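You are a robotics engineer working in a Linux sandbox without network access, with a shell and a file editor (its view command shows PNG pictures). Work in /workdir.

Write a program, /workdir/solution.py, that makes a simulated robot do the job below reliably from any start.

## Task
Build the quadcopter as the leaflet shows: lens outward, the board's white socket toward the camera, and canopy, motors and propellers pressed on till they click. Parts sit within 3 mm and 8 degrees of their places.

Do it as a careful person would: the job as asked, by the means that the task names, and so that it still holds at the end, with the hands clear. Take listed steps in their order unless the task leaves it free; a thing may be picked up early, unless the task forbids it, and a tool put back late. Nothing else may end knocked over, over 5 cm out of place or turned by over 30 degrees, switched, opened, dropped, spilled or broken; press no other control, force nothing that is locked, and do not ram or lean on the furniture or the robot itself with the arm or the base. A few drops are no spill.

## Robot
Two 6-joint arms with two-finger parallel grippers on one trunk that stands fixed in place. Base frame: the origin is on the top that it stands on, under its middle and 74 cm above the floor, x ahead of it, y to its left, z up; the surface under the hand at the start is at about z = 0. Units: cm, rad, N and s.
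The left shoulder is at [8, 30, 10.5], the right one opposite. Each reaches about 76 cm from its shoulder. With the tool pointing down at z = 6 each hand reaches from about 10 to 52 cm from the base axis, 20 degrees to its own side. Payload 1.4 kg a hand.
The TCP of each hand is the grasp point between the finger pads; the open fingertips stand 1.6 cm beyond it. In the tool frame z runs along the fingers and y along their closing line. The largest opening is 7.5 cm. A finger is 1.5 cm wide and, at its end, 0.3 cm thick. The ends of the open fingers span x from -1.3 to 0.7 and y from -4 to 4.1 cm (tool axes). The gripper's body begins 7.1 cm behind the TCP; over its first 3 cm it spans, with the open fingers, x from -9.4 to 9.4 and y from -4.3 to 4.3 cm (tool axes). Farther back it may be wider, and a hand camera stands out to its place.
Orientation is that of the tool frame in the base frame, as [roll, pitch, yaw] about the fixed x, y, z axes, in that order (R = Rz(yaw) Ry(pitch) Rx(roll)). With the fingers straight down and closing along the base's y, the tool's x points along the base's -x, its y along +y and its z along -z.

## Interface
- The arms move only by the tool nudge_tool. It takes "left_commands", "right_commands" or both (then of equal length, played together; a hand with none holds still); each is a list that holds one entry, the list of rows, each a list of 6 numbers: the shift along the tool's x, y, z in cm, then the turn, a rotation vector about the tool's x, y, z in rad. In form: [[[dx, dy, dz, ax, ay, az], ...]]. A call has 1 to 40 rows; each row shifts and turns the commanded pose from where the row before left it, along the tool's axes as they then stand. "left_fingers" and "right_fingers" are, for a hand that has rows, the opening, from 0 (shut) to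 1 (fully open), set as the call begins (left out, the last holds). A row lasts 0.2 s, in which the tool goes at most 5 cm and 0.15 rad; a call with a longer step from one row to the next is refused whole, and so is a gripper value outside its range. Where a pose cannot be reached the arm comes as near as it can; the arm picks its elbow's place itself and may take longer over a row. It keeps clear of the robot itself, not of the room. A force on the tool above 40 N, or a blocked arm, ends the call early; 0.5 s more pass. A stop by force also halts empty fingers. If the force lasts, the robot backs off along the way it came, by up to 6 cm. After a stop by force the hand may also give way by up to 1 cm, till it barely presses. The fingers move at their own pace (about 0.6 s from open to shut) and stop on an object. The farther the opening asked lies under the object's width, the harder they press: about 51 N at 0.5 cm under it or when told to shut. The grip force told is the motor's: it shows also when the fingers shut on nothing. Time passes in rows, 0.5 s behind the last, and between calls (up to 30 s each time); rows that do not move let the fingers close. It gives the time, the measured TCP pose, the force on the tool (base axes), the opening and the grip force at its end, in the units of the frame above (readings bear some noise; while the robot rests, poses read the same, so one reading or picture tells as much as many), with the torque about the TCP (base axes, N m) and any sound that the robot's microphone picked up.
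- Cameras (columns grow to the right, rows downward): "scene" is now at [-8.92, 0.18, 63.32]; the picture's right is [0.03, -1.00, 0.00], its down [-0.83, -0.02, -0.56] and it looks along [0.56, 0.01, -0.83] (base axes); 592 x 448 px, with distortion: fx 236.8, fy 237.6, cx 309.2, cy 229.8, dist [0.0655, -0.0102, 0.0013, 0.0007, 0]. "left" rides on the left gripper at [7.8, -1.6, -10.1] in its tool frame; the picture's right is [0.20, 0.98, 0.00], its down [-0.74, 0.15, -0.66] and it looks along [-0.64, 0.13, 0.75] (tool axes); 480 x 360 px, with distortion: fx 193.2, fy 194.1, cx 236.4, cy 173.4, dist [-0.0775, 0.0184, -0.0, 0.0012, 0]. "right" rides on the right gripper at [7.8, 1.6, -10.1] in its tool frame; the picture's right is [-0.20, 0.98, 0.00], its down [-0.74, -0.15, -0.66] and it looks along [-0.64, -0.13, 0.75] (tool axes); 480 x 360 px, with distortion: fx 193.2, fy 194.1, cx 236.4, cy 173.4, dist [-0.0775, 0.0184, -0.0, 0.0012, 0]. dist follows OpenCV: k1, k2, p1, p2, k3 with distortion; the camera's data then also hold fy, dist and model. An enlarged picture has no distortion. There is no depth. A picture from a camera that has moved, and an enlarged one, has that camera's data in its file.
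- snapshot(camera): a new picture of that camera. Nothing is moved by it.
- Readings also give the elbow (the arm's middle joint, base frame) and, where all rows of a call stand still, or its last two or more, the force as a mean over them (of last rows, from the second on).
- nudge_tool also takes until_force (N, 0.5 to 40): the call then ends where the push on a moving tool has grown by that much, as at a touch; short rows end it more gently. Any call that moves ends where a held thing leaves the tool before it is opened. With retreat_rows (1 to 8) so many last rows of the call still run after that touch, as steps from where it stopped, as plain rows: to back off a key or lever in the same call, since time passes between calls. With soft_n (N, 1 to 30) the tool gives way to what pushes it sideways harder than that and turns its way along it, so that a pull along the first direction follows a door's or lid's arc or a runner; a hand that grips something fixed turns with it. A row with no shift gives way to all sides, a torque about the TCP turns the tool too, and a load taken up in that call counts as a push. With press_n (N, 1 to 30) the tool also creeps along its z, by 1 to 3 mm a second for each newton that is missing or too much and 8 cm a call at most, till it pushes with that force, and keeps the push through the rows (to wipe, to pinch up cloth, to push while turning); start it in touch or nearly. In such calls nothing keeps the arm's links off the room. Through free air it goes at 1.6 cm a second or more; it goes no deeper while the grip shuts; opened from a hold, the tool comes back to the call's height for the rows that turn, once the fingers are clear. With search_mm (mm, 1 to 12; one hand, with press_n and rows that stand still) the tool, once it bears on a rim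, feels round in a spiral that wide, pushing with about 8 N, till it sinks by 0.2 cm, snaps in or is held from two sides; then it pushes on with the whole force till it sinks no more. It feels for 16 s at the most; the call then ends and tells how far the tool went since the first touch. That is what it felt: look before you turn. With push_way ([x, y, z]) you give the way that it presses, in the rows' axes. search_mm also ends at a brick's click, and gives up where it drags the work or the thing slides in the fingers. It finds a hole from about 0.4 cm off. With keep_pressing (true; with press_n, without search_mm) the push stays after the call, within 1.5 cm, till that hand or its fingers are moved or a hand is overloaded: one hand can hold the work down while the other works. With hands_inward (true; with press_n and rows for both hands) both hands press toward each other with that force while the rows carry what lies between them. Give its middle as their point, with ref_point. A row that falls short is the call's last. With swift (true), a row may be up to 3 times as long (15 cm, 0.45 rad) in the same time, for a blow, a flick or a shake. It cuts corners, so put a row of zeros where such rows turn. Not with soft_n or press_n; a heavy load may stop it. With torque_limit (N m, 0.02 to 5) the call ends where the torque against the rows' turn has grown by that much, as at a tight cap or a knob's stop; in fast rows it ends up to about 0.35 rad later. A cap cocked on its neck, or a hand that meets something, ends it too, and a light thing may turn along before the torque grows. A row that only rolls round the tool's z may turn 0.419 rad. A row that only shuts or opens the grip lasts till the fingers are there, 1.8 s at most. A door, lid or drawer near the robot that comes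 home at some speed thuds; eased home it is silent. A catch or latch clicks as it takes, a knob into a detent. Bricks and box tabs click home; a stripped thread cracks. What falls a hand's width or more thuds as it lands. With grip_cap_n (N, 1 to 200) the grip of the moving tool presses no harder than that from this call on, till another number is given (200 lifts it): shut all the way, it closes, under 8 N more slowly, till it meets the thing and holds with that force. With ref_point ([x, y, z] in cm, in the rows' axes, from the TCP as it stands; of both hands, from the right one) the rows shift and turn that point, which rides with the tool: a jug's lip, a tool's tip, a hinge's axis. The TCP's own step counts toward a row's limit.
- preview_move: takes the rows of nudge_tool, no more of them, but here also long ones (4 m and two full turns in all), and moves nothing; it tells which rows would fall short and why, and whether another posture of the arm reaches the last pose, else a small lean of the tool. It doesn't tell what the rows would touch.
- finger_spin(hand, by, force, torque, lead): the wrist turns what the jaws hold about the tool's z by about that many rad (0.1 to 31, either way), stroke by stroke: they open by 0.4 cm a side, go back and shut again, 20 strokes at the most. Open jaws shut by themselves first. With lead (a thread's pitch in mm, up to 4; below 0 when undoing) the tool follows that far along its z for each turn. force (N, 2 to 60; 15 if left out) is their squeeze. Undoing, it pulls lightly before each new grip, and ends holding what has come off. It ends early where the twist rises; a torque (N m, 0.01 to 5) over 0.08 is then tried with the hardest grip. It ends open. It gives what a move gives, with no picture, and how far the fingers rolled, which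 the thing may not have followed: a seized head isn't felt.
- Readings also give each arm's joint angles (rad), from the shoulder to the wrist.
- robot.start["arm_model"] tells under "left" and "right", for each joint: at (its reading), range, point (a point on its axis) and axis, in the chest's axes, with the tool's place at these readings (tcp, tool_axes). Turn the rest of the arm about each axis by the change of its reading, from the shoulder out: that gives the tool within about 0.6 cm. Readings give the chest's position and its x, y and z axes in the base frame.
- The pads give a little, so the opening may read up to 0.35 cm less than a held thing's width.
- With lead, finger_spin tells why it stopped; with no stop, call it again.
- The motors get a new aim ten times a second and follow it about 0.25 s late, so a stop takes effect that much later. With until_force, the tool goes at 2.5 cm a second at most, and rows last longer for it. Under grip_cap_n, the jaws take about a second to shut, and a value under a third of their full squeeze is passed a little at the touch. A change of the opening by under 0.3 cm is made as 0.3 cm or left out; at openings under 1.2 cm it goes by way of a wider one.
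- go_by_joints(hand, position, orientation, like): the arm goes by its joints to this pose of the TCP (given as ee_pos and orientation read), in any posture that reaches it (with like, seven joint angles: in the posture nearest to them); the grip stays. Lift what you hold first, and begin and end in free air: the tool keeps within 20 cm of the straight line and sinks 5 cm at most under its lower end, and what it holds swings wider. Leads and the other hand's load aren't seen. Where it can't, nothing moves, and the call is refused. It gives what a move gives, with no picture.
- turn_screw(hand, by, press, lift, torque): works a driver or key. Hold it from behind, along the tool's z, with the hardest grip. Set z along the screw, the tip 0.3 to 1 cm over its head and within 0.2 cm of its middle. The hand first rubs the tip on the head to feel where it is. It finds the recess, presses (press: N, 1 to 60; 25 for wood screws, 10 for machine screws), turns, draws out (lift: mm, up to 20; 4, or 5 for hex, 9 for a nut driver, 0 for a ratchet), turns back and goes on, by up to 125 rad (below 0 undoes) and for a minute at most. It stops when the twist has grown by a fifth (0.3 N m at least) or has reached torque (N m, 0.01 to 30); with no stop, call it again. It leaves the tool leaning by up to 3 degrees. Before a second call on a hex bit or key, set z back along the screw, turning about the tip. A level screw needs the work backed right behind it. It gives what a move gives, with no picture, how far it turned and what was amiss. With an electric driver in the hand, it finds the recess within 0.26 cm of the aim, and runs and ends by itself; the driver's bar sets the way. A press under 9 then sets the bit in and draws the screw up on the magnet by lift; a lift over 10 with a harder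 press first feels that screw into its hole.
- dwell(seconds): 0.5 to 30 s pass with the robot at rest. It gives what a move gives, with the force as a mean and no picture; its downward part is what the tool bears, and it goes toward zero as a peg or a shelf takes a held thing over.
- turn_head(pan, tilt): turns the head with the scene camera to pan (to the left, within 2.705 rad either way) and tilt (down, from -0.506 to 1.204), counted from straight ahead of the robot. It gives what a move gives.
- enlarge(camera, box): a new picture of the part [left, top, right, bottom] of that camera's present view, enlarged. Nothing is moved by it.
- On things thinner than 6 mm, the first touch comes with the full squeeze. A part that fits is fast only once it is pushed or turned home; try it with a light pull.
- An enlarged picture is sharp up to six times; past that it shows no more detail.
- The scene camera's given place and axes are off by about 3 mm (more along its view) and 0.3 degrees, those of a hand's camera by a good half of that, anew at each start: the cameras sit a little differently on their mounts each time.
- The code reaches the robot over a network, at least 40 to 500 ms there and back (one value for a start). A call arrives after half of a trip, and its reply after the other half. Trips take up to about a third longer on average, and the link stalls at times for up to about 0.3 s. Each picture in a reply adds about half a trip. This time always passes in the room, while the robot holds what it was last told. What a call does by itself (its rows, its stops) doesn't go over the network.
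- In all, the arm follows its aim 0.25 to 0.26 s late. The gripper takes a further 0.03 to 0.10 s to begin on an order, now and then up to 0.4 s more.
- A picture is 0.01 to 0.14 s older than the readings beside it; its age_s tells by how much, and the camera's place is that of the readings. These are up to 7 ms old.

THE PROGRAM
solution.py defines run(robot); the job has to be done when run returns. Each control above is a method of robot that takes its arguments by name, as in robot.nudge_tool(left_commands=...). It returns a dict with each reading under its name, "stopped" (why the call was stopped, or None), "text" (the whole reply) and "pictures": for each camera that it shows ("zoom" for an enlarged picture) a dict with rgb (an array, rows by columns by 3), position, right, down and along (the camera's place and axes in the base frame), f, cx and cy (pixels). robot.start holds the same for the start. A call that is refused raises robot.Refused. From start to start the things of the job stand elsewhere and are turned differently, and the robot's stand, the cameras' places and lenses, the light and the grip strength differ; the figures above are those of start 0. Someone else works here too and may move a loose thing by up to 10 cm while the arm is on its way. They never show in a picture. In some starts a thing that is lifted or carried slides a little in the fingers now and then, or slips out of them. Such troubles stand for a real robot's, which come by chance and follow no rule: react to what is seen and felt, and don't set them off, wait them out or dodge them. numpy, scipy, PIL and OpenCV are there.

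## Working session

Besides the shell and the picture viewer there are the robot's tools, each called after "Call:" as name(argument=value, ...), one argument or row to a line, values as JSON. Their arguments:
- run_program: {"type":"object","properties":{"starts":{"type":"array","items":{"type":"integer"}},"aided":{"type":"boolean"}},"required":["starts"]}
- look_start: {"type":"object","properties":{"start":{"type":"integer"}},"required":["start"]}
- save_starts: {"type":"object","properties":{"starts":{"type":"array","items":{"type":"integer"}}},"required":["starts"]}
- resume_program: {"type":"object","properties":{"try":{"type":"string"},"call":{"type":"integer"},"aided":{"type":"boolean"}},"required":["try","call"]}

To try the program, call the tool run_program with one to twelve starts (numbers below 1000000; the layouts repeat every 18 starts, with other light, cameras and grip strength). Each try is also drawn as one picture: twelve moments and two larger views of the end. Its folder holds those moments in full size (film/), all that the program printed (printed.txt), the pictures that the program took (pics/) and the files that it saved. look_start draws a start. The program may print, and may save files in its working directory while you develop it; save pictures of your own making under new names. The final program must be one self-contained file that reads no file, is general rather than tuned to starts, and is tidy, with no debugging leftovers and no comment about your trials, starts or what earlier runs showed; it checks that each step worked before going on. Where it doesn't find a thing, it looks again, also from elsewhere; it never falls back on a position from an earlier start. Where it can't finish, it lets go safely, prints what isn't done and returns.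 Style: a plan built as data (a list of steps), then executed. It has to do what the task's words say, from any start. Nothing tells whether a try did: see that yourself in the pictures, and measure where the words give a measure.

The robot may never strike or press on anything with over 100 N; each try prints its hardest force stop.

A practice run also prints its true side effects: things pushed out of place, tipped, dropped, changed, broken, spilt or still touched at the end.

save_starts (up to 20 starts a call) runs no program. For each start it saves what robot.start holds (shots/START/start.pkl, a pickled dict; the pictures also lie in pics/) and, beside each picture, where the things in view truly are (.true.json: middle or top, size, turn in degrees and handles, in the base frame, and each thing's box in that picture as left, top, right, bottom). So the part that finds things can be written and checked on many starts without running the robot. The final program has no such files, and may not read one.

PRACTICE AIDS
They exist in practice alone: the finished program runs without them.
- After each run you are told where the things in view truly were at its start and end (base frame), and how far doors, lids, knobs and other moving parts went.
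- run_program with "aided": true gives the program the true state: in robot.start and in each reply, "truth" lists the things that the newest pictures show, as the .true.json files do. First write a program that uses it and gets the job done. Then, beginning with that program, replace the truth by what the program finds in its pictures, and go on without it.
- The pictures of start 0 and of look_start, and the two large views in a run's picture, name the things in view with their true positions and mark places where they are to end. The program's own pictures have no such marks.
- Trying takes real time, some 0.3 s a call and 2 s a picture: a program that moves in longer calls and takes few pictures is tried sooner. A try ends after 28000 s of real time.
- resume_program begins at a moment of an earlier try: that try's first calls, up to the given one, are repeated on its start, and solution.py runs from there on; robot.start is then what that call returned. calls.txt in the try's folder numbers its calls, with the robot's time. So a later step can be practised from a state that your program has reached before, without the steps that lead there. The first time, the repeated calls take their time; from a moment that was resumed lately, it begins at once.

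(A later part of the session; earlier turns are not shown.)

View /workdir/tmp/a.png

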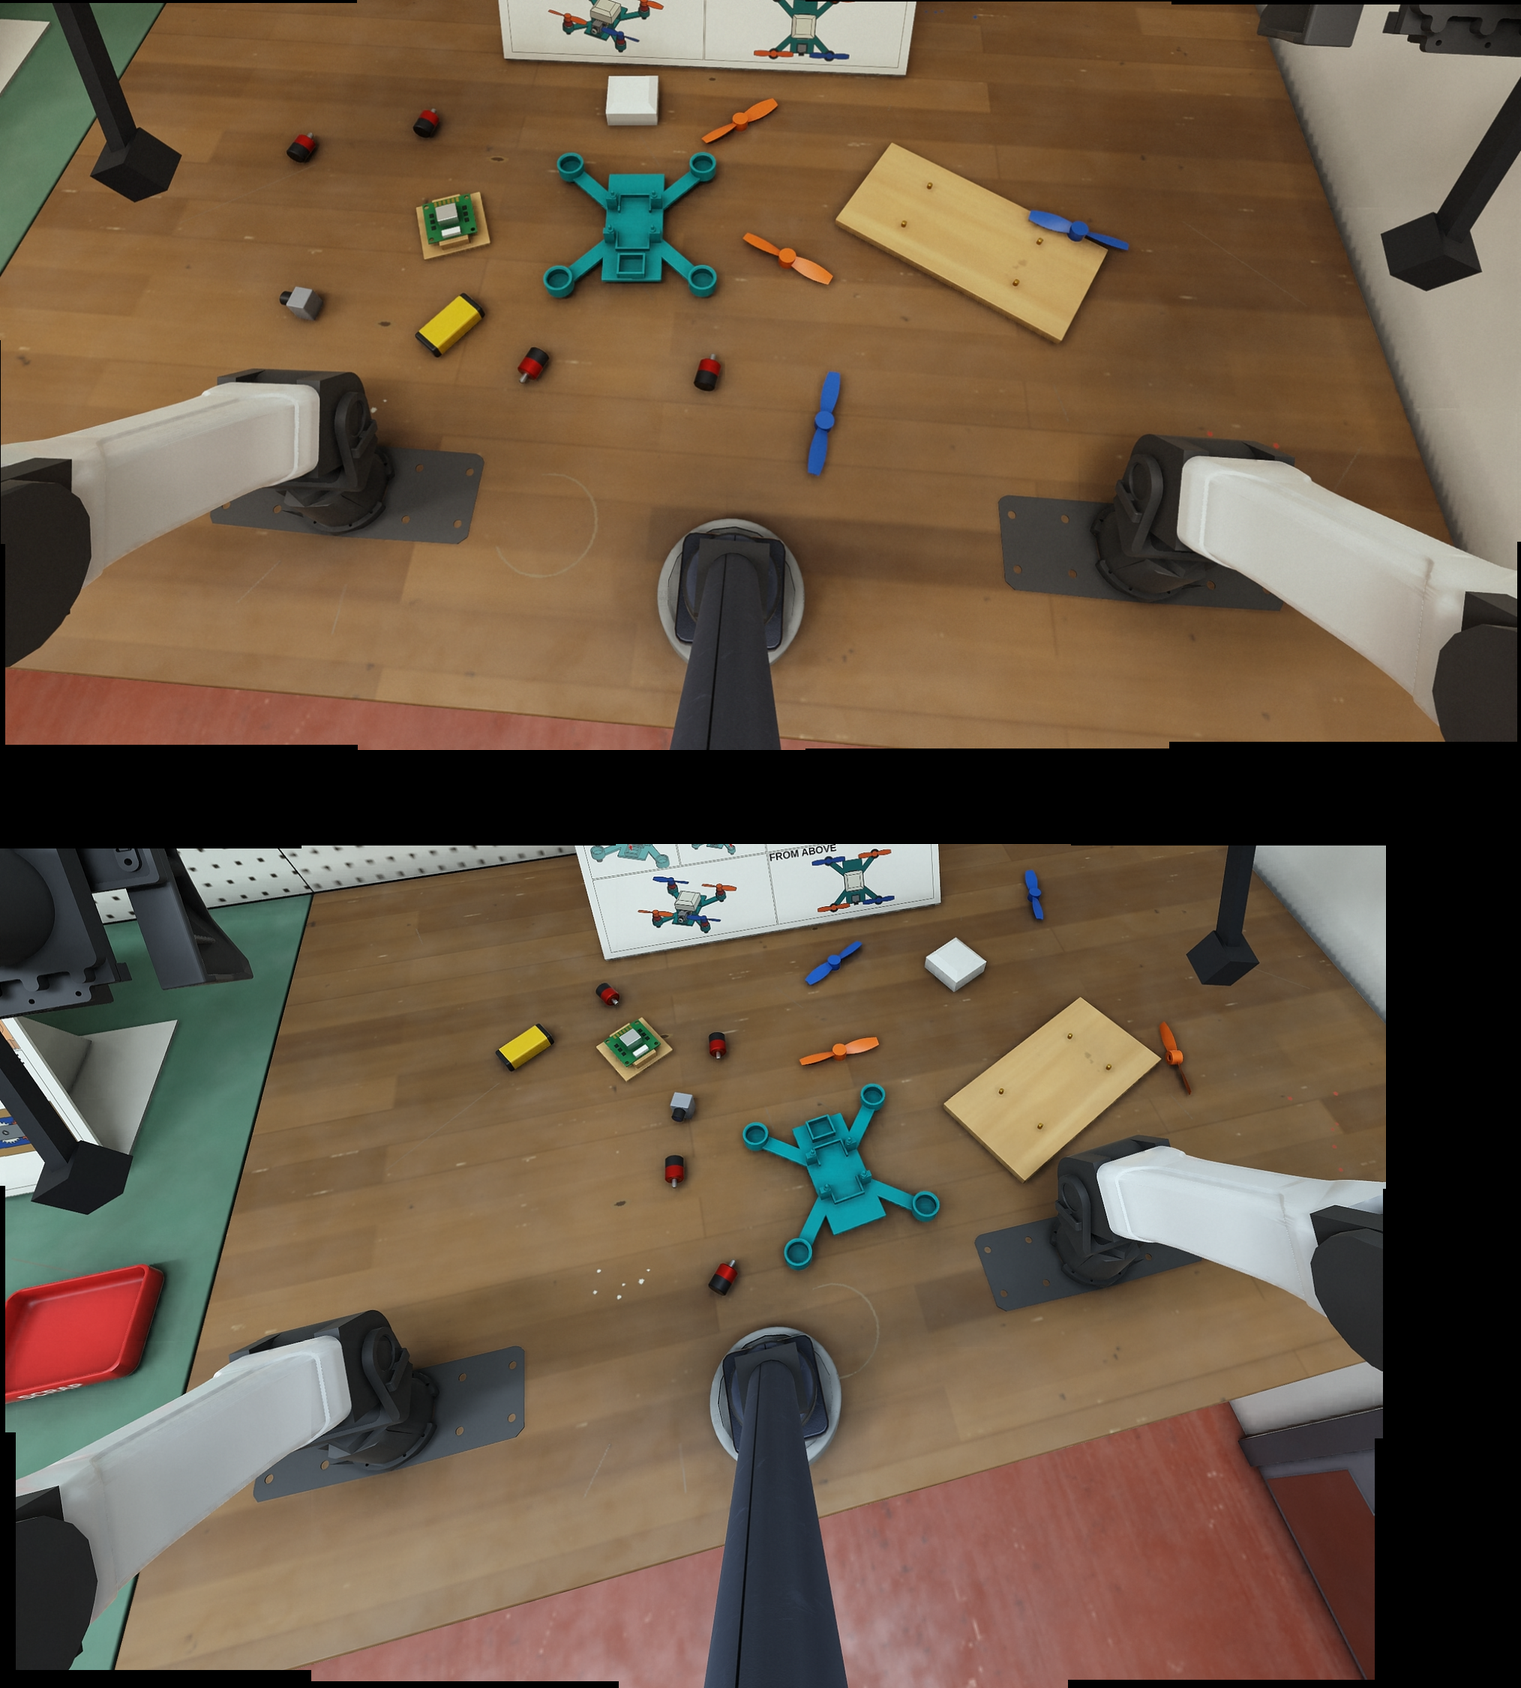

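```bash
cd /workdir && ls . src dev tmp runs && wc -l src/*.py dev/*.py && cat src/a_geometry.py src/b_shapes.py
```

```text
.:
dev
mont.py
pics
runs
shots
solution.py
src
start0
tmp

dev:
__pycache__
an1.py
devtools.py
exp1.py
exp2.py
harness.py
kin.py
lg.sh
lib0.py
models0.py
plan_test.py
rect.py
sf.py
show.py

runs:
002_start0
003_start5
004_start2
005_start12
006_start5
007_start1
008_start1
009_start1
010_start1
011_start1
012_start1
013_start1
014_start1
015_start1
016_start1
017_start18
017_start19
017_start20
017_start21
018_start22
018_start23
018_start24
018_start25
018_start26
018_start27
018_start28
018_start29
018_start30
018_start31

src:
a_geometry.py
b_shapes.py
c_fitting.py
d_arms.py
e_planning.py
g_skills.py

tmp:
FQ.pkl
GQ.pkl
Ts.pkl
a.png
b.png
c.png
fr.pkl
m.py
p1.txt
p2.txt
poses.pkl
s1.py
v011.pkl
v1.py
v2.py
v3.py
  179 src/a_geometry.py
  110 src/b_shapes.py
  210 src/c_fitting.py
  189 src/d_arms.py
  278 src/e_planning.py
  248 src/g_skills.py
   18 dev/an1.py
   79 dev/devtools.py
   32 dev/exp1.py
   37 dev/exp2.py
   83 dev/harness.py
   36 dev/kin.py
   48 dev/lib0.py
   91 dev/models0.py
   23 dev/plan_test.py
   18 dev/rect.py
    6 dev/sf.py
   15 dev/show.py
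 1700 total
import itertools
from collections import namedtuple
from functools import lru_cache

import cv2
import numpy as np
from scipy.spatial import ConvexHull
from scipy.spatial.distance import cdist
from scipy.spatial.transform import Rotation

# ---------------------------------------------------------------- poses (cm, rad)

PI = np.pi
UP = np.array([0.0, 0.0, 1.0])


def rot_x(a):
    c, s = np.cos(a), np.sin(a)
    return np.array([[1, 0, 0], [0, c, -s], [0, s, c]])


def rot_y(a):
    c, s = np.cos(a), np.sin(a)
    return np.array([[c, 0, s], [0, 1, 0], [-s, 0, c]])


def rot_z(a):
    c, s = np.cos(a), np.sin(a)
    return np.array([[c, -s, 0], [s, c, 0], [0, 0, 1]])


def rot(vector):
    return cv2.Rodrigues(np.asarray(vector, float))[0]


def rotvec(matrix):
    return Rotation.from_matrix(matrix).as_rotvec()


def pose(place=(0, 0, 0), turn=None):
    result = np.eye(4)
    result[:3, 3] = place
    if turn is not None:
        result[:3, :3] = turn
    return result


def inv(t):
    return pose(-t[:3, :3].T @ t[:3, 3], t[:3, :3].T)


def apply(t, points):
    return np.asarray(points, float) @ t[:3, :3].T + t[:3, 3]


def norm(vector):
    return float(np.linalg.norm(vector))


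def unit(vectors):
    return vectors / np.maximum(np.linalg.norm(vectors, axis=-1, keepdims=True), 1e-9)


def wrap(angle, period=2 * PI):
    return (angle + period / 2) % period - period / 2


def raised(t, height):
    return pose((0, 0, height)) @ t


def stepped(t, step):
    """Shifts a pose by step[:3] and turns it about its own origin by step[3:], both in the outer axes."""
    return pose(t[:3, 3] + step[:3], rot(step[3:]) @ t[:3, :3])


def step_between(a, b):
    return np.r_[b[:3, 3] - a[:3, 3], rotvec(b[:3, :3] @ a[:3, :3].T)]


def turn_onto(a, b):
    """The least rotation that takes direction a to direction b."""
    axis = np.cross(a, b)
    if norm(axis) < 1e-9:
        return np.eye(3) if np.dot(a, b) > 0 else rot(PI * unit(np.cross(a, np.roll(a, 1) + 0.1)))
    return rot(unit(axis) * np.arctan2(norm(axis), np.dot(a, b)))


def yaw_of(t):
    return float(np.arctan2(t[1, 0], t[0, 0]))


def tilt_of(t):
    return float(np.arccos(np.clip(t[2, 2], -1, 1)))


# ---------------------------------------------------------------- shapes

class Solid:
    """A convex piece of one paint. Only the outline of a smooth piece makes edges in a picture."""

    def __init__(self, points, paint, smooth=False, faint=False):
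        points = np.asarray(points, float)
        hull = ConvexHull(points)
        self.paint, self.faint = paint, faint
        self.corners = points[hull.vertices]
        self.planes = hull.equations[np.unique(hull.equations.round(4) + 0.0, axis=0, return_index=True)[1]]
        ends, faces = [], []
        for i, (triangle, neighbours) in enumerate(zip(hull.simplices, hull.neighbors)):
            for k, j in enumerate(neighbours):
                if j > i and hull.equations[i, :3] @ hull.equations[j, :3] < 0.9999:
                    ends.append(points[np.delete(triangle, k)])
                    faces.append(hull.equations[[i, j], :3])
        self.ends, self.faces = np.array(ends), np.array(faces)
        self.sharp = ((self.faces[:, 0] * self.faces[:, 1]).sum(1) < 0.9) & (not smooth)


class Shape:
    """A rigid thing made of solids."""

    def __init__(self, solids):
        self.solids = solids
        self.paints = np.array([s.paint for s in solids])
        self.faint = np.array([s.faint for s in solids])
        self.corners = np.vstack([s.corners for s in solids])
        self.outer = self.corners[ConvexHull(self.corners).vertices]
        self.middle = (self.corners.min(0) + self.corners.max(0)) / 2
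        self.radius = float(np.linalg.norm(self.corners - self.middle, axis=1).max())
        self.balls = np.array([[*s.corners.mean(0), np.linalg.norm(s.corners - s.corners.mean(0), axis=1).max()]
                               for s in solids])
        self.ends = np.vstack([s.ends for s in solids])
        self.faces = np.vstack([s.faces for s in solids])
        self.sharp = np.concatenate([s.sharp for s in solids])
        self.owner = np.concatenate([np.full(len(s.ends), i) for i, s in enumerate(solids)])

    def cast(self, origin, rays):
        """For unit rays from one origin: the distance to the first solid hit, its index and its normal there."""
        depth, which, normal = np.full(len(rays), np.inf), np.full(len(rays), -1), np.zeros((len(rays), 3))
        offsets = self.balls[:, :3] - origin
        passes = (offsets ** 2).sum(1) - (rays @ offsets.T) ** 2 < self.balls[:, 3] ** 2
        for i in np.flatnonzero(passes.any(0)):
            rows, planes = np.flatnonzero(passes[:, i]), self.solids[i].planes
            slope = rays[rows] @ planes[:, :3].T
            slope[np.abs(slope) < 1e-9] = 1e-9
            cross = -(planes[:, :3] @ origin + planes[:, 3]) / slope
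            entries = np.where(slope < 0, cross, -np.inf)
            near, far = entries.max(1), np.where(slope > 0, cross, np.inf).min(1)
            hit = (near < far) & (near > 0) & (near < depth[rows])
            depth[rows[hit]], which[rows[hit]] = near[hit], i
            normal[rows[hit]] = planes[entries[hit].argmax(1), :3]
        return depth, which, normal

    def distance(self, points, enough):
        """How near the nearest of some points comes to the shape (negative inside it), if nearer than enough."""
        near = cdist(points, self.balls[:, :3]) < self.balls[:, 3] + enough
        for i in np.flatnonzero(near.any(0)):
            planes = self.solids[i].planes
            enough = min(enough, (points[near[:, i]] @ planes[:, :3].T + planes[:, 3]).max(1).min())
        return float(enough)


def box(xs, ys, zs, rounding=0.0):
    corners = np.array(list(itertools.product(sorted(xs), sorted(ys), sorted(zs))), float)
    if not rounding:
        return corners
    octant = unit(np.array([p for p in itertools.product(range(4), repeat=3) if sum(p) == 3], float))
    signs = np.sign(corners - corners.mean(0))
    return np.vstack([c + s * rounding * (octant - 1) for c, s in zip(corners, signs)])


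def lathe(profile, x=0.0, y=0.0, sides=28):
    """Points of a body turned about an upright axis; the profile lists (radius, height)."""
    angles = np.arange(sides) * 2 * PI / sides
    ring = np.c_[np.cos(angles), np.sin(angles)] * (1 + (PI / sides) ** 2 / 3)
    return np.vstack([np.c_[ring * radius + (x, y), np.full(sides, z)] for radius, z in profile])


def both(half):
    return -half, half
# The frame's nose, with the pocket for the camera, points along its -y. Every part has z = 0 at its underside.
CORNERS = [(-1, -1), (1, -1), (1, 1), (-1, 1)]
CUP, DECK, POCKET = 6.2, 1.5, -4.7


def frame_shape():
    deck, pocket = (1.2, DECK), (DECK, 2.33)
    solids = [Solid(box(both(2.59), (-5.9, 5.59), deck), "teal")]
    for sx, sy in CORNERS:
        x, y, px, py = sx * CUP, sy * CUP, sx * 1.85, sy * 1.85
        solids += [
            Solid(lathe([(1.22, 1.15), (1.22, 2.44)], x, y), "teal"),
            Solid(lathe([(0.98, 2.43), (0.98, 2.442)], x, y), "hollow", faint=True),
            Solid(lathe([(0.4, 0), (0.55, 1.15)], x, y, 12), "foot", smooth=True, faint=True),
            Solid(box((1.5, 7.8), both(0.692), deck) @ rot_z(np.arctan2(sy, sx)).T, "teal"),
            Solid(box((sx * 1.32, sx * 1.5), (sy * 1.11, sy * 2.99), (DECK, 2.01)), "teal"),
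            Solid(box((sx * 1.56, sx * 2.49), (sy * 1.56, sy * 2.14), (DECK, 3.17)), "teal"),
            Solid(lathe([(0.277, 3.17), (0.277, 3.43)], px, py, 12), "teal"),
            Solid(lathe([(0.148, 3.43), (0.148, 3.9), (0.03, 4.05)], px, py, 12), "teal", smooth=True)]
    for s in (-1, 1):
        solids += [
            Solid(box(both(1.5), (s * 2.82, s * 2.99), (DECK, 2.01)), "teal"),
            Solid(box((s * 1.02, s * 1.2), (POCKET - 1.047, POCKET + 1.047), pocket), "teal"),
            Solid(box(both(1.2), (POCKET + s * 0.872, POCKET + s * 1.047), pocket), "teal")]
    return Shape(solids)


def battery_shape():
    shell, wrapping = box(both(1.25), both(2.755), (0.015, 1.575), 0.24), box(both(1.26), both(3), (0, 1.6), 0.31)
    solids = [Solid(np.clip(wrapping, (-9, -2.235, -9), (9, 2.235, 9)), "yellow", smooth=True)]
    for s in (-1, 1):
        solids.append(Solid(np.c_[shell[:, 0], s * np.maximum(shell[:, 1], 2.235), shell[:, 2]], "black", smooth=True))
    return Shape(solids)


def board_shape():
    solids = [Solid(box(both(2.2), both(2.2), (0, 0.155)), "green"),
              Solid(box(both(0.89), both(0.79), (0.1, 1.145)), "grey"),
              Solid(box(both(0.8), (-2.05, -1.46), (0.155, 0.54)), "white")]
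    solids += [Solid(lathe([(0.205, 0.15), (0.205, 0.157)], sx * 1.85, sy * 1.85, 16), "hollow", faint=True)
               for sx, sy in CORNERS]
    solids += [Solid(box(both(0.2), both(0.2), (0.155, 0.23)) + (x, y, 0), "black")
               for x in (-1.5, 1.5) for y in (-0.7, 0, 0.7)]
    return Shape(solids)


def canopy_shape():
    return Shape([Solid(np.vstack([box(both(2.5), both(2.5), (0, 1.77)), box(both(1.7), both(1.7), (1.77, 2.47))]),
                        "white")])


def camera_shape():
    lens = lathe([(0.607, 0.8), (0.607, 1.73), (0.545, 1.79)]) @ rot_x(PI / 2).T + (0, 0, 1.625)
    return Shape([Solid(box(both(0.954), both(0.804), (0, 2.41), 0.13), "grey", smooth=True),
                  Solid(lens, "black", smooth=True)])


def motor_shape():
    return Shape([Solid(lathe([(0.79, 0), (0.9, 0.11), (0.9, 1.11)]), "black", smooth=True),
                  Solid(lathe([(0.9, 1.11), (0.9, 2.14), (0.84, 2.2)]), "red", smooth=True),
                  Solid(lathe([(0.23, 2.2), (0.23, 2.95), (0.18, 3.01)], sides=16), "grey", smooth=True)])


def propeller_shape(paint, handed):
    stations = [(0.55, 0.45, 0.65), (1.2, 0.59, 0.58), (2.0, 0.69, 0.5), (2.8, 0.705, 0.42), (3.6, 0.615, 0.34),
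                (4.4, 0.445, 0.26)]
    cuts = [box((x, x), both(chord), both(0.04))[:4] @ rot_x(handed * twist).T + (0, 0, 0.7)
            for x, chord, twist in stations]
    blades = [Solid(np.vstack(pair) @ rot_z(side).T, paint, smooth=True)
              for side in (0, PI) for pair in zip(cuts, cuts[1:])]
    return Shape([Solid(lathe([(0.75, 0), (0.75, 1.1)]), paint)] + blades)


# Cuts through a finger in the tool's axes: z, the x of its two edges, its pad's and its back's distance from the jaw.
FINGER_CUTS = [(1.6, 0.45, -0.35, 0.02, 0.12), (1.45, 0.62, -0.45, 0, 0.24), (0.7, 0.7, -1.1, 0, 0.34),
               (-0.3, 0.7, -1.8, 0, 0.51), (-1.6, 0.7, -2.9, 0.06, 0.81), (-3.2, 0.7, -4.4, 0.16, 1.48),
               (-4.6, 0.7, -6.4, 0.24, 2.09), (-6.0, 0.7, -9.4, 0.3, 2.3)]


@lru_cache(maxsize=64)
def finger_shape(width, paint="finger", swell=0.0, cuts=len(FINGER_CUTS)):
    solids = []
    for s in (-1, 1):
        rings = [[(x, s * (width / 2 + y), z + swell) for x, y in (
            (front + swell, pad - swell), (front + swell, back + swell),
            (rear - swell, pad - swell), (rear - swell, 0.7 * back + swell))]
            for z, front, rear, pad, back in FINGER_CUTS[:cuts]]
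        solids += [Solid(a + b, paint, smooth=True) for a, b in zip(rings, rings[1:])]
    return Shape(solids)


def leaflet_shape():
    return Shape([Solid(np.vstack([box(both(9.65), both(21), (0, 0.1)), box(both(0.1), both(21), (0, 26.5))]), "paper")])


def robot_shape():
    """The mast of the scene camera and the arms' feet."""
    solids = [Solid(lathe([(5.2, 0), (5.2, 1.5)], sides=12), "robot"), Solid(box((-12, 3.6), both(3.6), (0, 60)), "robot")]
    for y in both(30):
        solids += [Solid(box((1.5, 10.5), (y - 10.3, y + 10.3), (0, 0.6)), "robot"),
                   Solid(lathe([(5, 0), (6.5, 8), (6.5, 15)], 6, y, 12), "robot")]
    return Shape(solids)


SHAPES = {"frame": frame_shape(), "battery": battery_shape(), "board": board_shape(), "canopy": canopy_shape(),
          "camera": camera_shape(), "motor": motor_shape(),
          "orange": propeller_shape("orange", 1), "blue": propeller_shape("blue", -1),
          "rest": Shape([Solid(box(both(3), both(3), (0, 1.3)), "pine")]),
          "plank": Shape([Solid(box(both(11), both(5.5), (0, 0.9)), "pine")]),
          "leaflet": leaflet_shape(), "robot": robot_shape()}
```

```bash
cd /workdir && cat src/c_fitting.py src/d_arms.py
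```

```text
# ---------------------------------------------------------------- pictures

def chroma(rgb):
    """Log ratios of red and of blue to green, and the log brightness."""
    log = np.log(np.asarray(rgb, np.float32) + 8)
    return log[..., 0] - log[..., 1], log[..., 2] - log[..., 1], log.max(-1)


def ramp(value, low, high):
    return np.clip((value - low) / (high - low), 0, 1)


def neutral(u, v):
    return ramp(u - v, 0.36, 0.2) * ramp(u, -0.35, -0.2) * ramp(v, 0.4, 0.25)


# How much a colour looks like each paint, from 0 to 1.
PAINTS = {
    "teal": lambda u, v, y: ramp(u, -0.25, -0.55) * ramp(v, -0.28, -0.14) * ramp(v, 0.5, 0.35),
    "green": lambda u, v, y: ramp(u, -0.2, -0.5) * ramp(v, -0.1, -0.22),
    "blue": lambda u, v, y: ramp(v, 0.3, 0.55),
    "yellow": lambda u, v, y: ramp(v, -0.75, -1.05) * ramp(u, 0.6, 0.45),
    "orange": lambda u, v, y: ramp(u, 0.45, 0.65) * ramp(v, -0.3, -0.5),
    "red": lambda u, v, y: ramp(u, 0.55, 0.9) * ramp(v, -0.5, -0.3),
    "white": lambda u, v, y: neutral(u, v) * ramp(y, 4.2, 4.6),
    "grey": lambda u, v, y: neutral(u, v),
    "black": lambda u, v, y: neutral(u, v) * ramp(y, 4.5, 4.1),
    "pine": lambda u, v, y: ramp(y, 4.8, 5.05) * ramp(v, -0.15, -0.25) * ramp(v, -0.9, -0.7) * ramp(u, 0.5, 0.35),
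}


class Picture:
    """An undistorted picture with its camera's pose; `hidden` lists (shape, pose) of what rides with the camera."""

    def __init__(self, data, gain=1.0, hidden=()):
        self.rgb = np.asarray(data["rgb"], np.float32) * np.float32(gain)
        self.height, self.width = self.rgb.shape[:2]
        self.f, self.centre = float(data["f"]), np.array([data["cx"], data["cy"]], float) - 0.5
        left, _, right = np.linalg.svd(np.array([data["right"], data["down"], data["along"]], float).T)
        self.pose = pose(data["position"], left @ right)
        self.hidden = list(hidden)
        self.smooth = cv2.GaussianBlur(self.rgb, (0, 0), 0.9)
        self.chroma = chroma(self.smooth)
        self.maps = {}

    def paint(self, name, blur=0):
        if (name, blur) not in self.maps:
            self.maps[name, blur] = (cv2.GaussianBlur(self.paint(name), (0, 0), blur) if blur
                                     else PAINTS[name](*self.chroma).astype(np.float32))
        return self.maps[name, blur]

    def project(self, points):
        local = apply(inv(self.pose), points)
        return local[..., :2] / np.maximum(local[..., 2:], 1e-3) * self.f + self.centre

    def rays(self, pixels):
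        flat = (np.asarray(pixels, float) - self.centre) / self.f
        return unit(np.concatenate([flat, np.ones_like(flat[..., :1])], -1)) @ self.pose[:3, :3].T

    def on_level(self, pixels, height):
        rays = self.rays(pixels)
        return self.pose[:3, 3] + rays * ((height - self.pose[2, 3]) / np.minimum(rays[..., 2:], -1e-3))

    def inside(self, pixels, border=3):
        return ((pixels >= border) & (pixels <= np.array([self.width, self.height]) - 1 - border)).all(-1)

    def scale(self, point):
        """Pixels per cm at a point."""
        return self.f / max((point - self.pose[:3, 3]) @ self.pose[:3, 2], 1.0)

    def look_up(self, pixels, scene):
        """What the rays through pixels meet first: distance, index into scene, paint and normal."""
        rays, count = self.rays(pixels), len(pixels)
        depth, body = np.full(count, np.inf), np.full(count, -1)
        paint, normal = np.full(count, "", "U8"), np.zeros((count, 3))
        for i, (shape, place) in enumerate(scene):
            d, solid, n = shape.cast(apply(inv(place), self.pose[:3, 3]), rays @ place[:3, :3])
            hit = d < depth
            depth[hit], body[hit], paint[hit] = d[hit], i, shape.paints[solid[hit]]
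            normal[hit] = n[hit] @ place[:3, :3].T
        return depth, body, paint, normal


def sample(image, pixels):
    pixels = np.asarray(pixels, np.float32)
    return cv2.remap(image, pixels[..., 0], pixels[..., 1], cv2.INTER_LINEAR, borderMode=cv2.BORDER_REPLICATE)


# ---------------------------------------------------------------- fitting shapes to the edges in pictures

Outline = namedtuple("Outline", "points pixels normals inner outer weights")
Fit = namedtuple("Fit", "pose match seen spread")


def outline(picture, shape, place, others=(), count=500, border=3):
    """Points on the edges that a picture would show of a shape, with the paints on their two sides."""
    eye = apply(inv(place), picture.pose[:3, 3])
    facing = np.einsum("efk,ek->ef", shape.faces, eye - shape.ends.mean(1)) > 0
    edges = np.flatnonzero((facing[:, 0] != facing[:, 1]) | (facing.all(1) & shape.sharp))
    ends = picture.project(apply(place, shape.ends[edges]))
    near = ((ends.max(1) > -40) & (ends.min(1) < np.array([picture.width, picture.height]) + 40)).all(1)
    lengths = np.minimum(np.linalg.norm(ends[:, 1] - ends[:, 0], axis=1), 2000) * near
    total = np.cumsum(lengths)
    marks = np.arange(1.0, total[-1], max(total[-1] / (2 * count), 2.0))
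    index = np.searchsorted(total, marks)
    share = ((total[index] - marks) / lengths[index])[:, None]
    chosen = edges[index]
    points = apply(place, shape.ends[chosen, 0] * share + shape.ends[chosen, 1] * (1 - share))
    pixels = picture.project(points)
    normals = unit(ends[index, 1] - ends[index, 0])[:, ::-1] * (1, -1)
    outward = picture.project(points + 0.01 * shape.faces[chosen].sum(1) @ place[:3, :3].T) - pixels
    normals *= np.where((outward * normals).sum(1) < 0, -1, 1)[:, None]
    keep = picture.inside(pixels, border)
    points, pixels, normals, chosen = points[keep], pixels[keep], normals[keep], chosen[keep]

    scene = [(shape, place), *others, *picture.hidden]
    reach = np.linalg.norm(points - picture.pose[:3, 3], axis=1)
    offset = normals * (0.012 * picture.f / reach)[:, None]
    depth_in, body_in, inner, normal_in = picture.look_up(pixels - offset, scene)
    depth_out, body_out, outer, normal_out = picture.look_up(pixels + offset, scene)
    keep = (body_in == 0) & (np.abs(depth_in - reach) < 0.25) & ((body_out <= 0) | (depth_out > reach))
    same = inner == outer
    flush = same & ((normal_in * normal_out).sum(1) > 0.9) & (np.abs(depth_out - reach) < 0.25)
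    keep &= ~flush & (np.minimum(depth_out, depth_in) > reach - 0.25) & (outer != "finger")
    weights = np.where(same, 0.3, 1.0) * np.where(shape.faint[shape.owner[chosen]], 0.3, 1.0)
    return Outline(points[keep], pixels[keep], normals[keep], inner[keep], outer[keep], weights[keep])


def paint_step(picture, line, inside, outside, blur=0):
    """How well the paints at pixels inside and outside the outline's points differ as they should."""
    result = np.zeros(inside.shape[:2], np.float32)
    for inner, outer in set(zip(line.inner, line.outer)):
        rows = (line.inner == inner) & (line.outer == outer)
        signs = [(name, sign) for name, sign in ((inner, 1), (outer, -1)) if name in PAINTS and inner != outer]
        for name, sign in signs:
            image = picture.paint(name, blur)
            result[rows] += sign * (sample(image, inside[rows]) - sample(image, outside[rows])) / len(signs)
    return result


def edge_candidates(picture, line, reach, keep=4):
    """The likeliest edges along each normal of an outline: their offsets in pixels and their strengths."""
    steps = np.arange(-reach - 2, reach + 3)
    along = line.pixels[:, None] + steps[:, None] * line.normals[:, None]
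    side = 1.2 * line.normals[:, None, ::-1] * (1, -1)
    profile = sum(sample(picture.smooth, along + k * side) for k in (-1, 0, 1)) / 3
    slope = np.linalg.norm(profile[:, 2:] - profile[:, :-2], axis=2)
    before, middle, after = slope[:, :-2], slope[:, 1:-1], slope[:, 2:]
    spots, gap = along[:, 2:-2], 2.5 * line.normals[:, None]
    painted = np.isin(line.inner, list(PAINTS)) & (line.inner != line.outer)
    likely = np.where(painted[:, None], 0.08 + np.clip(paint_step(picture, line, spots - gap, spots + gap), 0, 1), 0.6)
    strength = ramp(middle, 2, 14) * likely * ((middle >= before) & (middle > after) & picture.inside(spots))
    peak = steps[2:-2] + np.clip(0.5 * (before - after) / np.minimum(before - 2 * middle + after, -1e-6), -0.5, 0.5)
    best = np.argsort(-strength, axis=1)[:, :keep]
    return np.take_along_axis(peak, best, 1), np.take_along_axis(strength, best, 1)


def slopes(picture, line, centre):
    """How far each point of an outline moves along its normal as the shape shifts and turns about centre."""
    local = apply(inv(picture.pose), line.points)
    push = np.c_[line.normals, -(line.normals * local[:, :2]).sum(1) / local[:, 2]] * (picture.f / local[:, 2:])
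    push = push @ picture.pose[:3, :3].T
    return np.c_[push, np.cross(line.points - centre, push)]


def fit_edges(pictures, shape, start, doubt, others=(), reaches=(12, 5, 3), expected=None, count=500):
    """Moves a shape till its edges lie on those in the pictures. doubt: the spread (6) round the expected pose."""
    place, expected = start, start if expected is None else expected
    prior = np.diag(1 / np.square(doubt)) if np.ndim(doubt) == 1 else np.linalg.inv(doubt)
    for reach in reaches:
        lines = [(p, line) for p in pictures if len((line := outline(p, shape, place, others, count)).points)]
        if not lines:
            return Fit(place, 0.0, 0, np.linalg.inv(prior))
        found = [edge_candidates(p, line, reach) for p, line in lines]
        offsets, strengths = np.vstack([f[0] for f in found]), np.vstack([f[1] for f in found])
        jacobian = np.vstack([slopes(p, line, place[:3, 3]) for p, line in lines])
        weights = np.concatenate([line.weights for _, line in lines])
        trust = weights * min(1.0, 60 / weights.sum())
        drift, step = step_between(expected, place), np.zeros(6)
        for width in np.geomspace(reach / 1.5, max(reach / 6, 0.9), 8).repeat(2):
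            votes = strengths * np.exp(-0.5 * ((offsets - (jacobian @ step)[:, None]) / width) ** 2)
            support = votes.sum(1)
            aim = (votes * offsets).sum(1) / (support + 1e-9)
            pull = trust * support / (support + 0.15) / max(width / 1.5, 0.7) ** 2
            information = jacobian.T @ (jacobian * pull[:, None]) + prior
            step = np.linalg.solve(information, jacobian.T @ (pull * aim) - prior @ drift)
        place = stepped(place, step)
    match = float(weights @ np.minimum(2 * support, 1) / weights.sum())
    return Fit(place, match, float(weights.sum()), np.linalg.inv(information))


def slide_onto(picture, shape, start, span, others=()):
    """Shifts a shape across the view, by up to span cm, to where its paints show best. Gives the pose and a score."""
    middle = apply(start, shape.middle)
    scale = picture.scale(middle)
    line = outline(picture, shape, start, others, count=200, border=-span * scale)
    rows = np.flatnonzero(np.isin(line.inner, list(PAINTS)) & (line.inner != line.outer))
    if len(rows) < 8:
        return start, 0.0
    line = Outline(*(field[rows] for field in line))
    pitch = max(0.12 * scale, span * scale / 16, 1.5)
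    ticks = np.arange(-round(span * scale / pitch), round(span * scale / pitch) + 1) * pitch
    shifts = np.stack(np.meshgrid(ticks, ticks), -1).reshape(-1, 2)
    spots, gap = line.pixels[:, None] + shifts, 1.2 * pitch * line.normals[:, None]
    steps = paint_step(picture, line, spots - gap, spots + gap, max(round(pitch / 2), 1)) * picture.inside(spots)
    scores = line.weights @ steps / line.weights.sum()
    best = np.argmax(scores * (1 - 0.15 * (shifts ** 2).sum(1) / (span * scale) ** 2))
    eye = picture.pose[:3, 3]
    moved = eye + picture.rays(picture.project(middle) + shifts[best]) * norm(middle - eye)
    return pose(moved - middle) @ start, float(scores[best])
# ---------------------------------------------------------------- the arms

class Trouble(Exception):
    """A step did not go as it should."""


SIDES = {"left": 1, "right": -1}
LOWEST = np.array([-2.58, -1.536, 0.45, -1.536, 0.035, -2.059])
HIGHEST = np.array([2.58, 2.059, 3.054, 1.536, 3.107, 2.059])
UPPER_ARM, FOREARM, WRIST = np.array([0, 0, 26.4]), np.array([24.5, 0, 6.0]), np.array([7.4, 0, 0])
HAND, HAND_AXES = np.array([4.4, 0, 16.63]), rot_y(PI / 2)
MOUNTS = {"left": pose((7.78, -1.6, -10.11), rot((-0.5992, -0.4879, 1.3039))),
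          "right": pose((7.78, 1.6, -10.11), rot((-0.5135, -0.633, 1.69)))}
SLACK = np.array([0.011, 0.008, 0.01, 0.02, 0.02, 0.03])  # more than the play and the sticking of each joint
PARKED = np.array([0, -0.55, 1.5, 1.35, PI / 2, 0])  # folded high, out of the scene camera's way
STILL = [0.0] * 6


def down(yaw):
    """Fingers straight down, the hand's camera on the side opposite to yaw."""
    return rot_z(yaw) @ np.diag([-1.0, 1, -1])


def shoulder(sign):
    return np.array([6, 30 * sign, 10.5])


def forward(sign, joints):
    turn = rot_z(-sign * joints[0])
    place = shoulder(sign) + 2 * turn[:, 0]
    for angle, link in ((joints[1], UPPER_ARM), (joints[2] - PI / 2, FOREARM), (joints[3], WRIST)):
        turn = turn @ rot_y(angle)
        place = place + turn @ link
    turn = turn @ rot_z(sign * (joints[4] - PI / 2)) @ rot_x(-sign * joints[5]) @ HAND_AXES
    return pose(place + turn @ HAND, turn)


def inverse(sign, tool):
    """The joints for a tool pose, elbow up. Out of reach, the elbow comes out straight and so beyond its limit."""
    wrist = tool[:3, 3] - tool[:3, :3] @ HAND - shoulder(sign)
    yaw = np.arctan2(wrist[1], wrist[0])
    hand = rot_z(-yaw) @ tool[:3, :3] @ HAND_AXES.T
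    swing, pitch = np.arcsin(np.clip(hand[1, 0], -1, 1)), wrap(np.arctan2(-hand[2, 0], hand[0, 0]) - PI / 2) + PI / 2
    rest = rot_z(-swing) @ rot_y(-pitch) @ hand
    out, up = np.hypot(wrist[0], wrist[1]) - 2 - WRIST[0] * np.cos(pitch), wrist[2] + WRIST[0] * np.sin(pitch)
    upper, fore = UPPER_ARM[2], np.hypot(FOREARM[0], FOREARM[2])
    bend = np.arccos(np.clip((out ** 2 + up ** 2 - upper ** 2 - fore ** 2) / (2 * upper * fore), -1, 1))
    lift = np.arctan2(out, up) - np.arctan2(fore * np.sin(bend), upper + fore * np.cos(bend))
    elbow = bend + np.arctan2(FOREARM[2], FOREARM[0])
    return np.array([-sign * yaw, lift, elbow, pitch - lift - elbow + PI / 2, sign * swing + PI / 2,
                     -sign * np.arctan2(rest[2, 1], rest[1, 1])])


def room(joints):
    """How far the joints are from their nearest limit."""
    return float(min((joints - LOWEST).min(), (HIGHEST - joints).min()))


def zoom_box(lens, camera, point, field):
    """The part of a camera's view, at most six times smaller than all of it, that spans field cm round a point."""
    local = apply(inv(camera), point)
    flat = local[:2] / max(local[2], 1.0)
    square = min(flat @ flat, 3.0)
    centre = flat * (1 + lens["dist"][0] * square + lens["dist"][1] * square ** 2) * lens["f"] + (lens["cx"], lens["cy"])
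    whole = np.array(lens["rgb"].shape[1::-1])
    size = whole * np.clip(field * lens["f"] / max(local[2], 1.0) / whole[1], 1 / 6, 1)
    corner = np.clip(centre - size / 2, 0, whole - size)
    return [int(round(v)) for v in (*corner, *(corner + size))]


class Arm:
    """One arm. Its poses are true ones: the errors of its joint readings are learnt from what its camera sees."""

    def __init__(self, robot, side, lens):
        self.robot, self.side, self.sign, self.lens = robot, side, SIDES[side], lens
        self.reply, self.mount = robot.start, MOUNTS[side]
        self.errors = np.zeros(9)  # of the six joints, and of the shoulder's place
        self.doubt = np.diag(np.square([0.04] * 6 + [0.4, 0.4, 0.1]))
        self.load, self.grip, self.held_width = None, None, 0  # the part that it holds, its pose in the tool, its width
        self.heard = ""

    @property
    def width(self):
        return float(self.reply[self.side + "_width"])

    @property
    def force(self):
        return np.array(self.reply[self.side + "_wrist_force"], float)

    @property
    def joints(self):
        turn = Rotation.from_euler("xyz", self.reply[self.side + "_orientation"]).as_matrix()
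        return inverse(self.sign, pose(self.reply[self.side + "_ee_pos"], turn))

    @property
    def tool(self):
        return self.tool_at(self.joints)

    def tool_at(self, joints, errors=None):
        errors = self.errors if errors is None else errors
        return pose(errors[6:]) @ forward(self.sign, joints + errors[:6])

    def joints_for(self, tool):
        return inverse(self.sign, pose(-self.errors[6:]) @ tool) - self.errors[:6]

    def learn(self, seen, true, noise):
        """Corrects the errors, given where a thing was seen just now and where it truly is."""
        joints, in_hand = self.joints, inv(self.tool) @ seen
        self.doubt[:6, :6] += np.eye(6) * 0.001 ** 2
        errors = self.errors
        for _ in range(2):
            here = self.tool_at(joints, errors) @ in_hand
            slope = np.array([step_between(here, self.tool_at(joints, errors + 1e-4 * unit_step) @ in_hand)
                              for unit_step in np.eye(9)]).T / 1e-4
            gain = self.doubt @ slope.T @ np.linalg.inv(slope @ self.doubt @ slope.T + np.diag(np.square(noise)))
            errors = self.errors + gain @ (step_between(here, true) + slope @ (errors - self.errors))
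        self.errors, self.doubt = errors, self.doubt - gain @ slope @ self.doubt

    def look(self, point, field):
        reply = self.robot.enlarge(camera=self.side, box=zoom_box(self.lens, self.tool @ self.mount, point, field))
        self.heard += str(reply.get("heard", ""))
        picture = Picture(reply["pictures"]["zoom"], hidden=[(finger_shape(round(self.width, 2)), self.tool)])
        picture.pose = self.tool @ self.mount
        return picture

    def send(self, rows, opening=None, **options):
        if opening is not None:
            options[self.side + "_fingers"] = float(np.clip(opening / 7.5, 0, 1))
        try:
            self.reply = self.robot.nudge_tool(**{self.side + "_commands": [rows]}, **options)
        except self.robot.Refused as refusal:
            raise Trouble(f"a move was refused: {refusal}") from refusal
        self.heard += str(self.reply.get("heard", ""))
        return self.reply["stopped"]

    def rows_through(self, track):
        rows, here = [], forward(self.sign, self.joints)
        for joints in track:
            there = forward(self.sign, joints)
            step = inv(here) @ there
            rows.append([float(v) for v in (*step[:3, 3], *rotvec(step[:3, :3]))])
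            here = there
        return rows

    def follow(self, track, **options):
        rows = self.rows_through(track)
        for first in range(0, len(rows), 40):
            if stopped := self.send(rows[first:first + 40], **options):
                raise Trouble(f"the {self.side} arm was stopped: {stopped}")

    def line(self, start, goal, pace):
        """Joints along a straight way between two poses."""
        step = step_between(start, goal)
        count = int(max(norm(step[:3]) / pace, norm(step[3:]) / 0.1)) + 1
        track = [self.joints_for(stepped(start, step * k / count)) for k in range(1, count + 1)]
        if min(room(joints) for joints in track) < -0.15:
            raise Trouble(f"the {self.side} arm cannot reach that far")
        return track

    def arc(self, start, goal, pace):
        """Joints along an even turn of all joints."""
        marks = [forward(self.sign, joints) for joints in np.linspace(start, goal, 7)]
        steps = [step_between(a, b) for a, b in zip(marks, marks[1:])]
        count = int(6 * max(max(norm(s[:3]) / pace, norm(s[3:]) / 0.13) for s in steps)) + 1
        return list(np.linspace(start, goal, count + 1)[1:])

    def glide(self, goal, pace=1.5, **options):
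        self.follow(self.line(self.tool, goal, pace), **options)

    def rise(self, height, pace=1.5, **options):
        self.glide(raised(self.tool, height), pace, **options)

    def come_down(self, goal, height):
        """Comes to a pose from above with each joint always from the same side, so that it stops repeatably."""
        top = raised(goal, height)
        above = self.joints_for(top)
        swing = self.joints_for(goal) - above
        side = np.where(np.abs(swing) > 0.1 * SLACK, np.sign(swing), 1)
        aside = above - side * np.maximum(SLACK - np.abs(swing), 0)
        start = self.tool
        lifted = raised(start, max(top[2, 3] - start[2, 3], 0))
        self.follow(self.line(start, lifted, 1.5) + self.arc(self.joints_for(lifted), aside, 1.5) + [aside, above]
                    + self.line(top, goal, 0.31))

    def open(self, opening):
        self.send([STILL] * 2, opening, grip_cap_n=200)

    def shut(self, force):
        self.send([STILL] * 5, 0, grip_cap_n=force)
```

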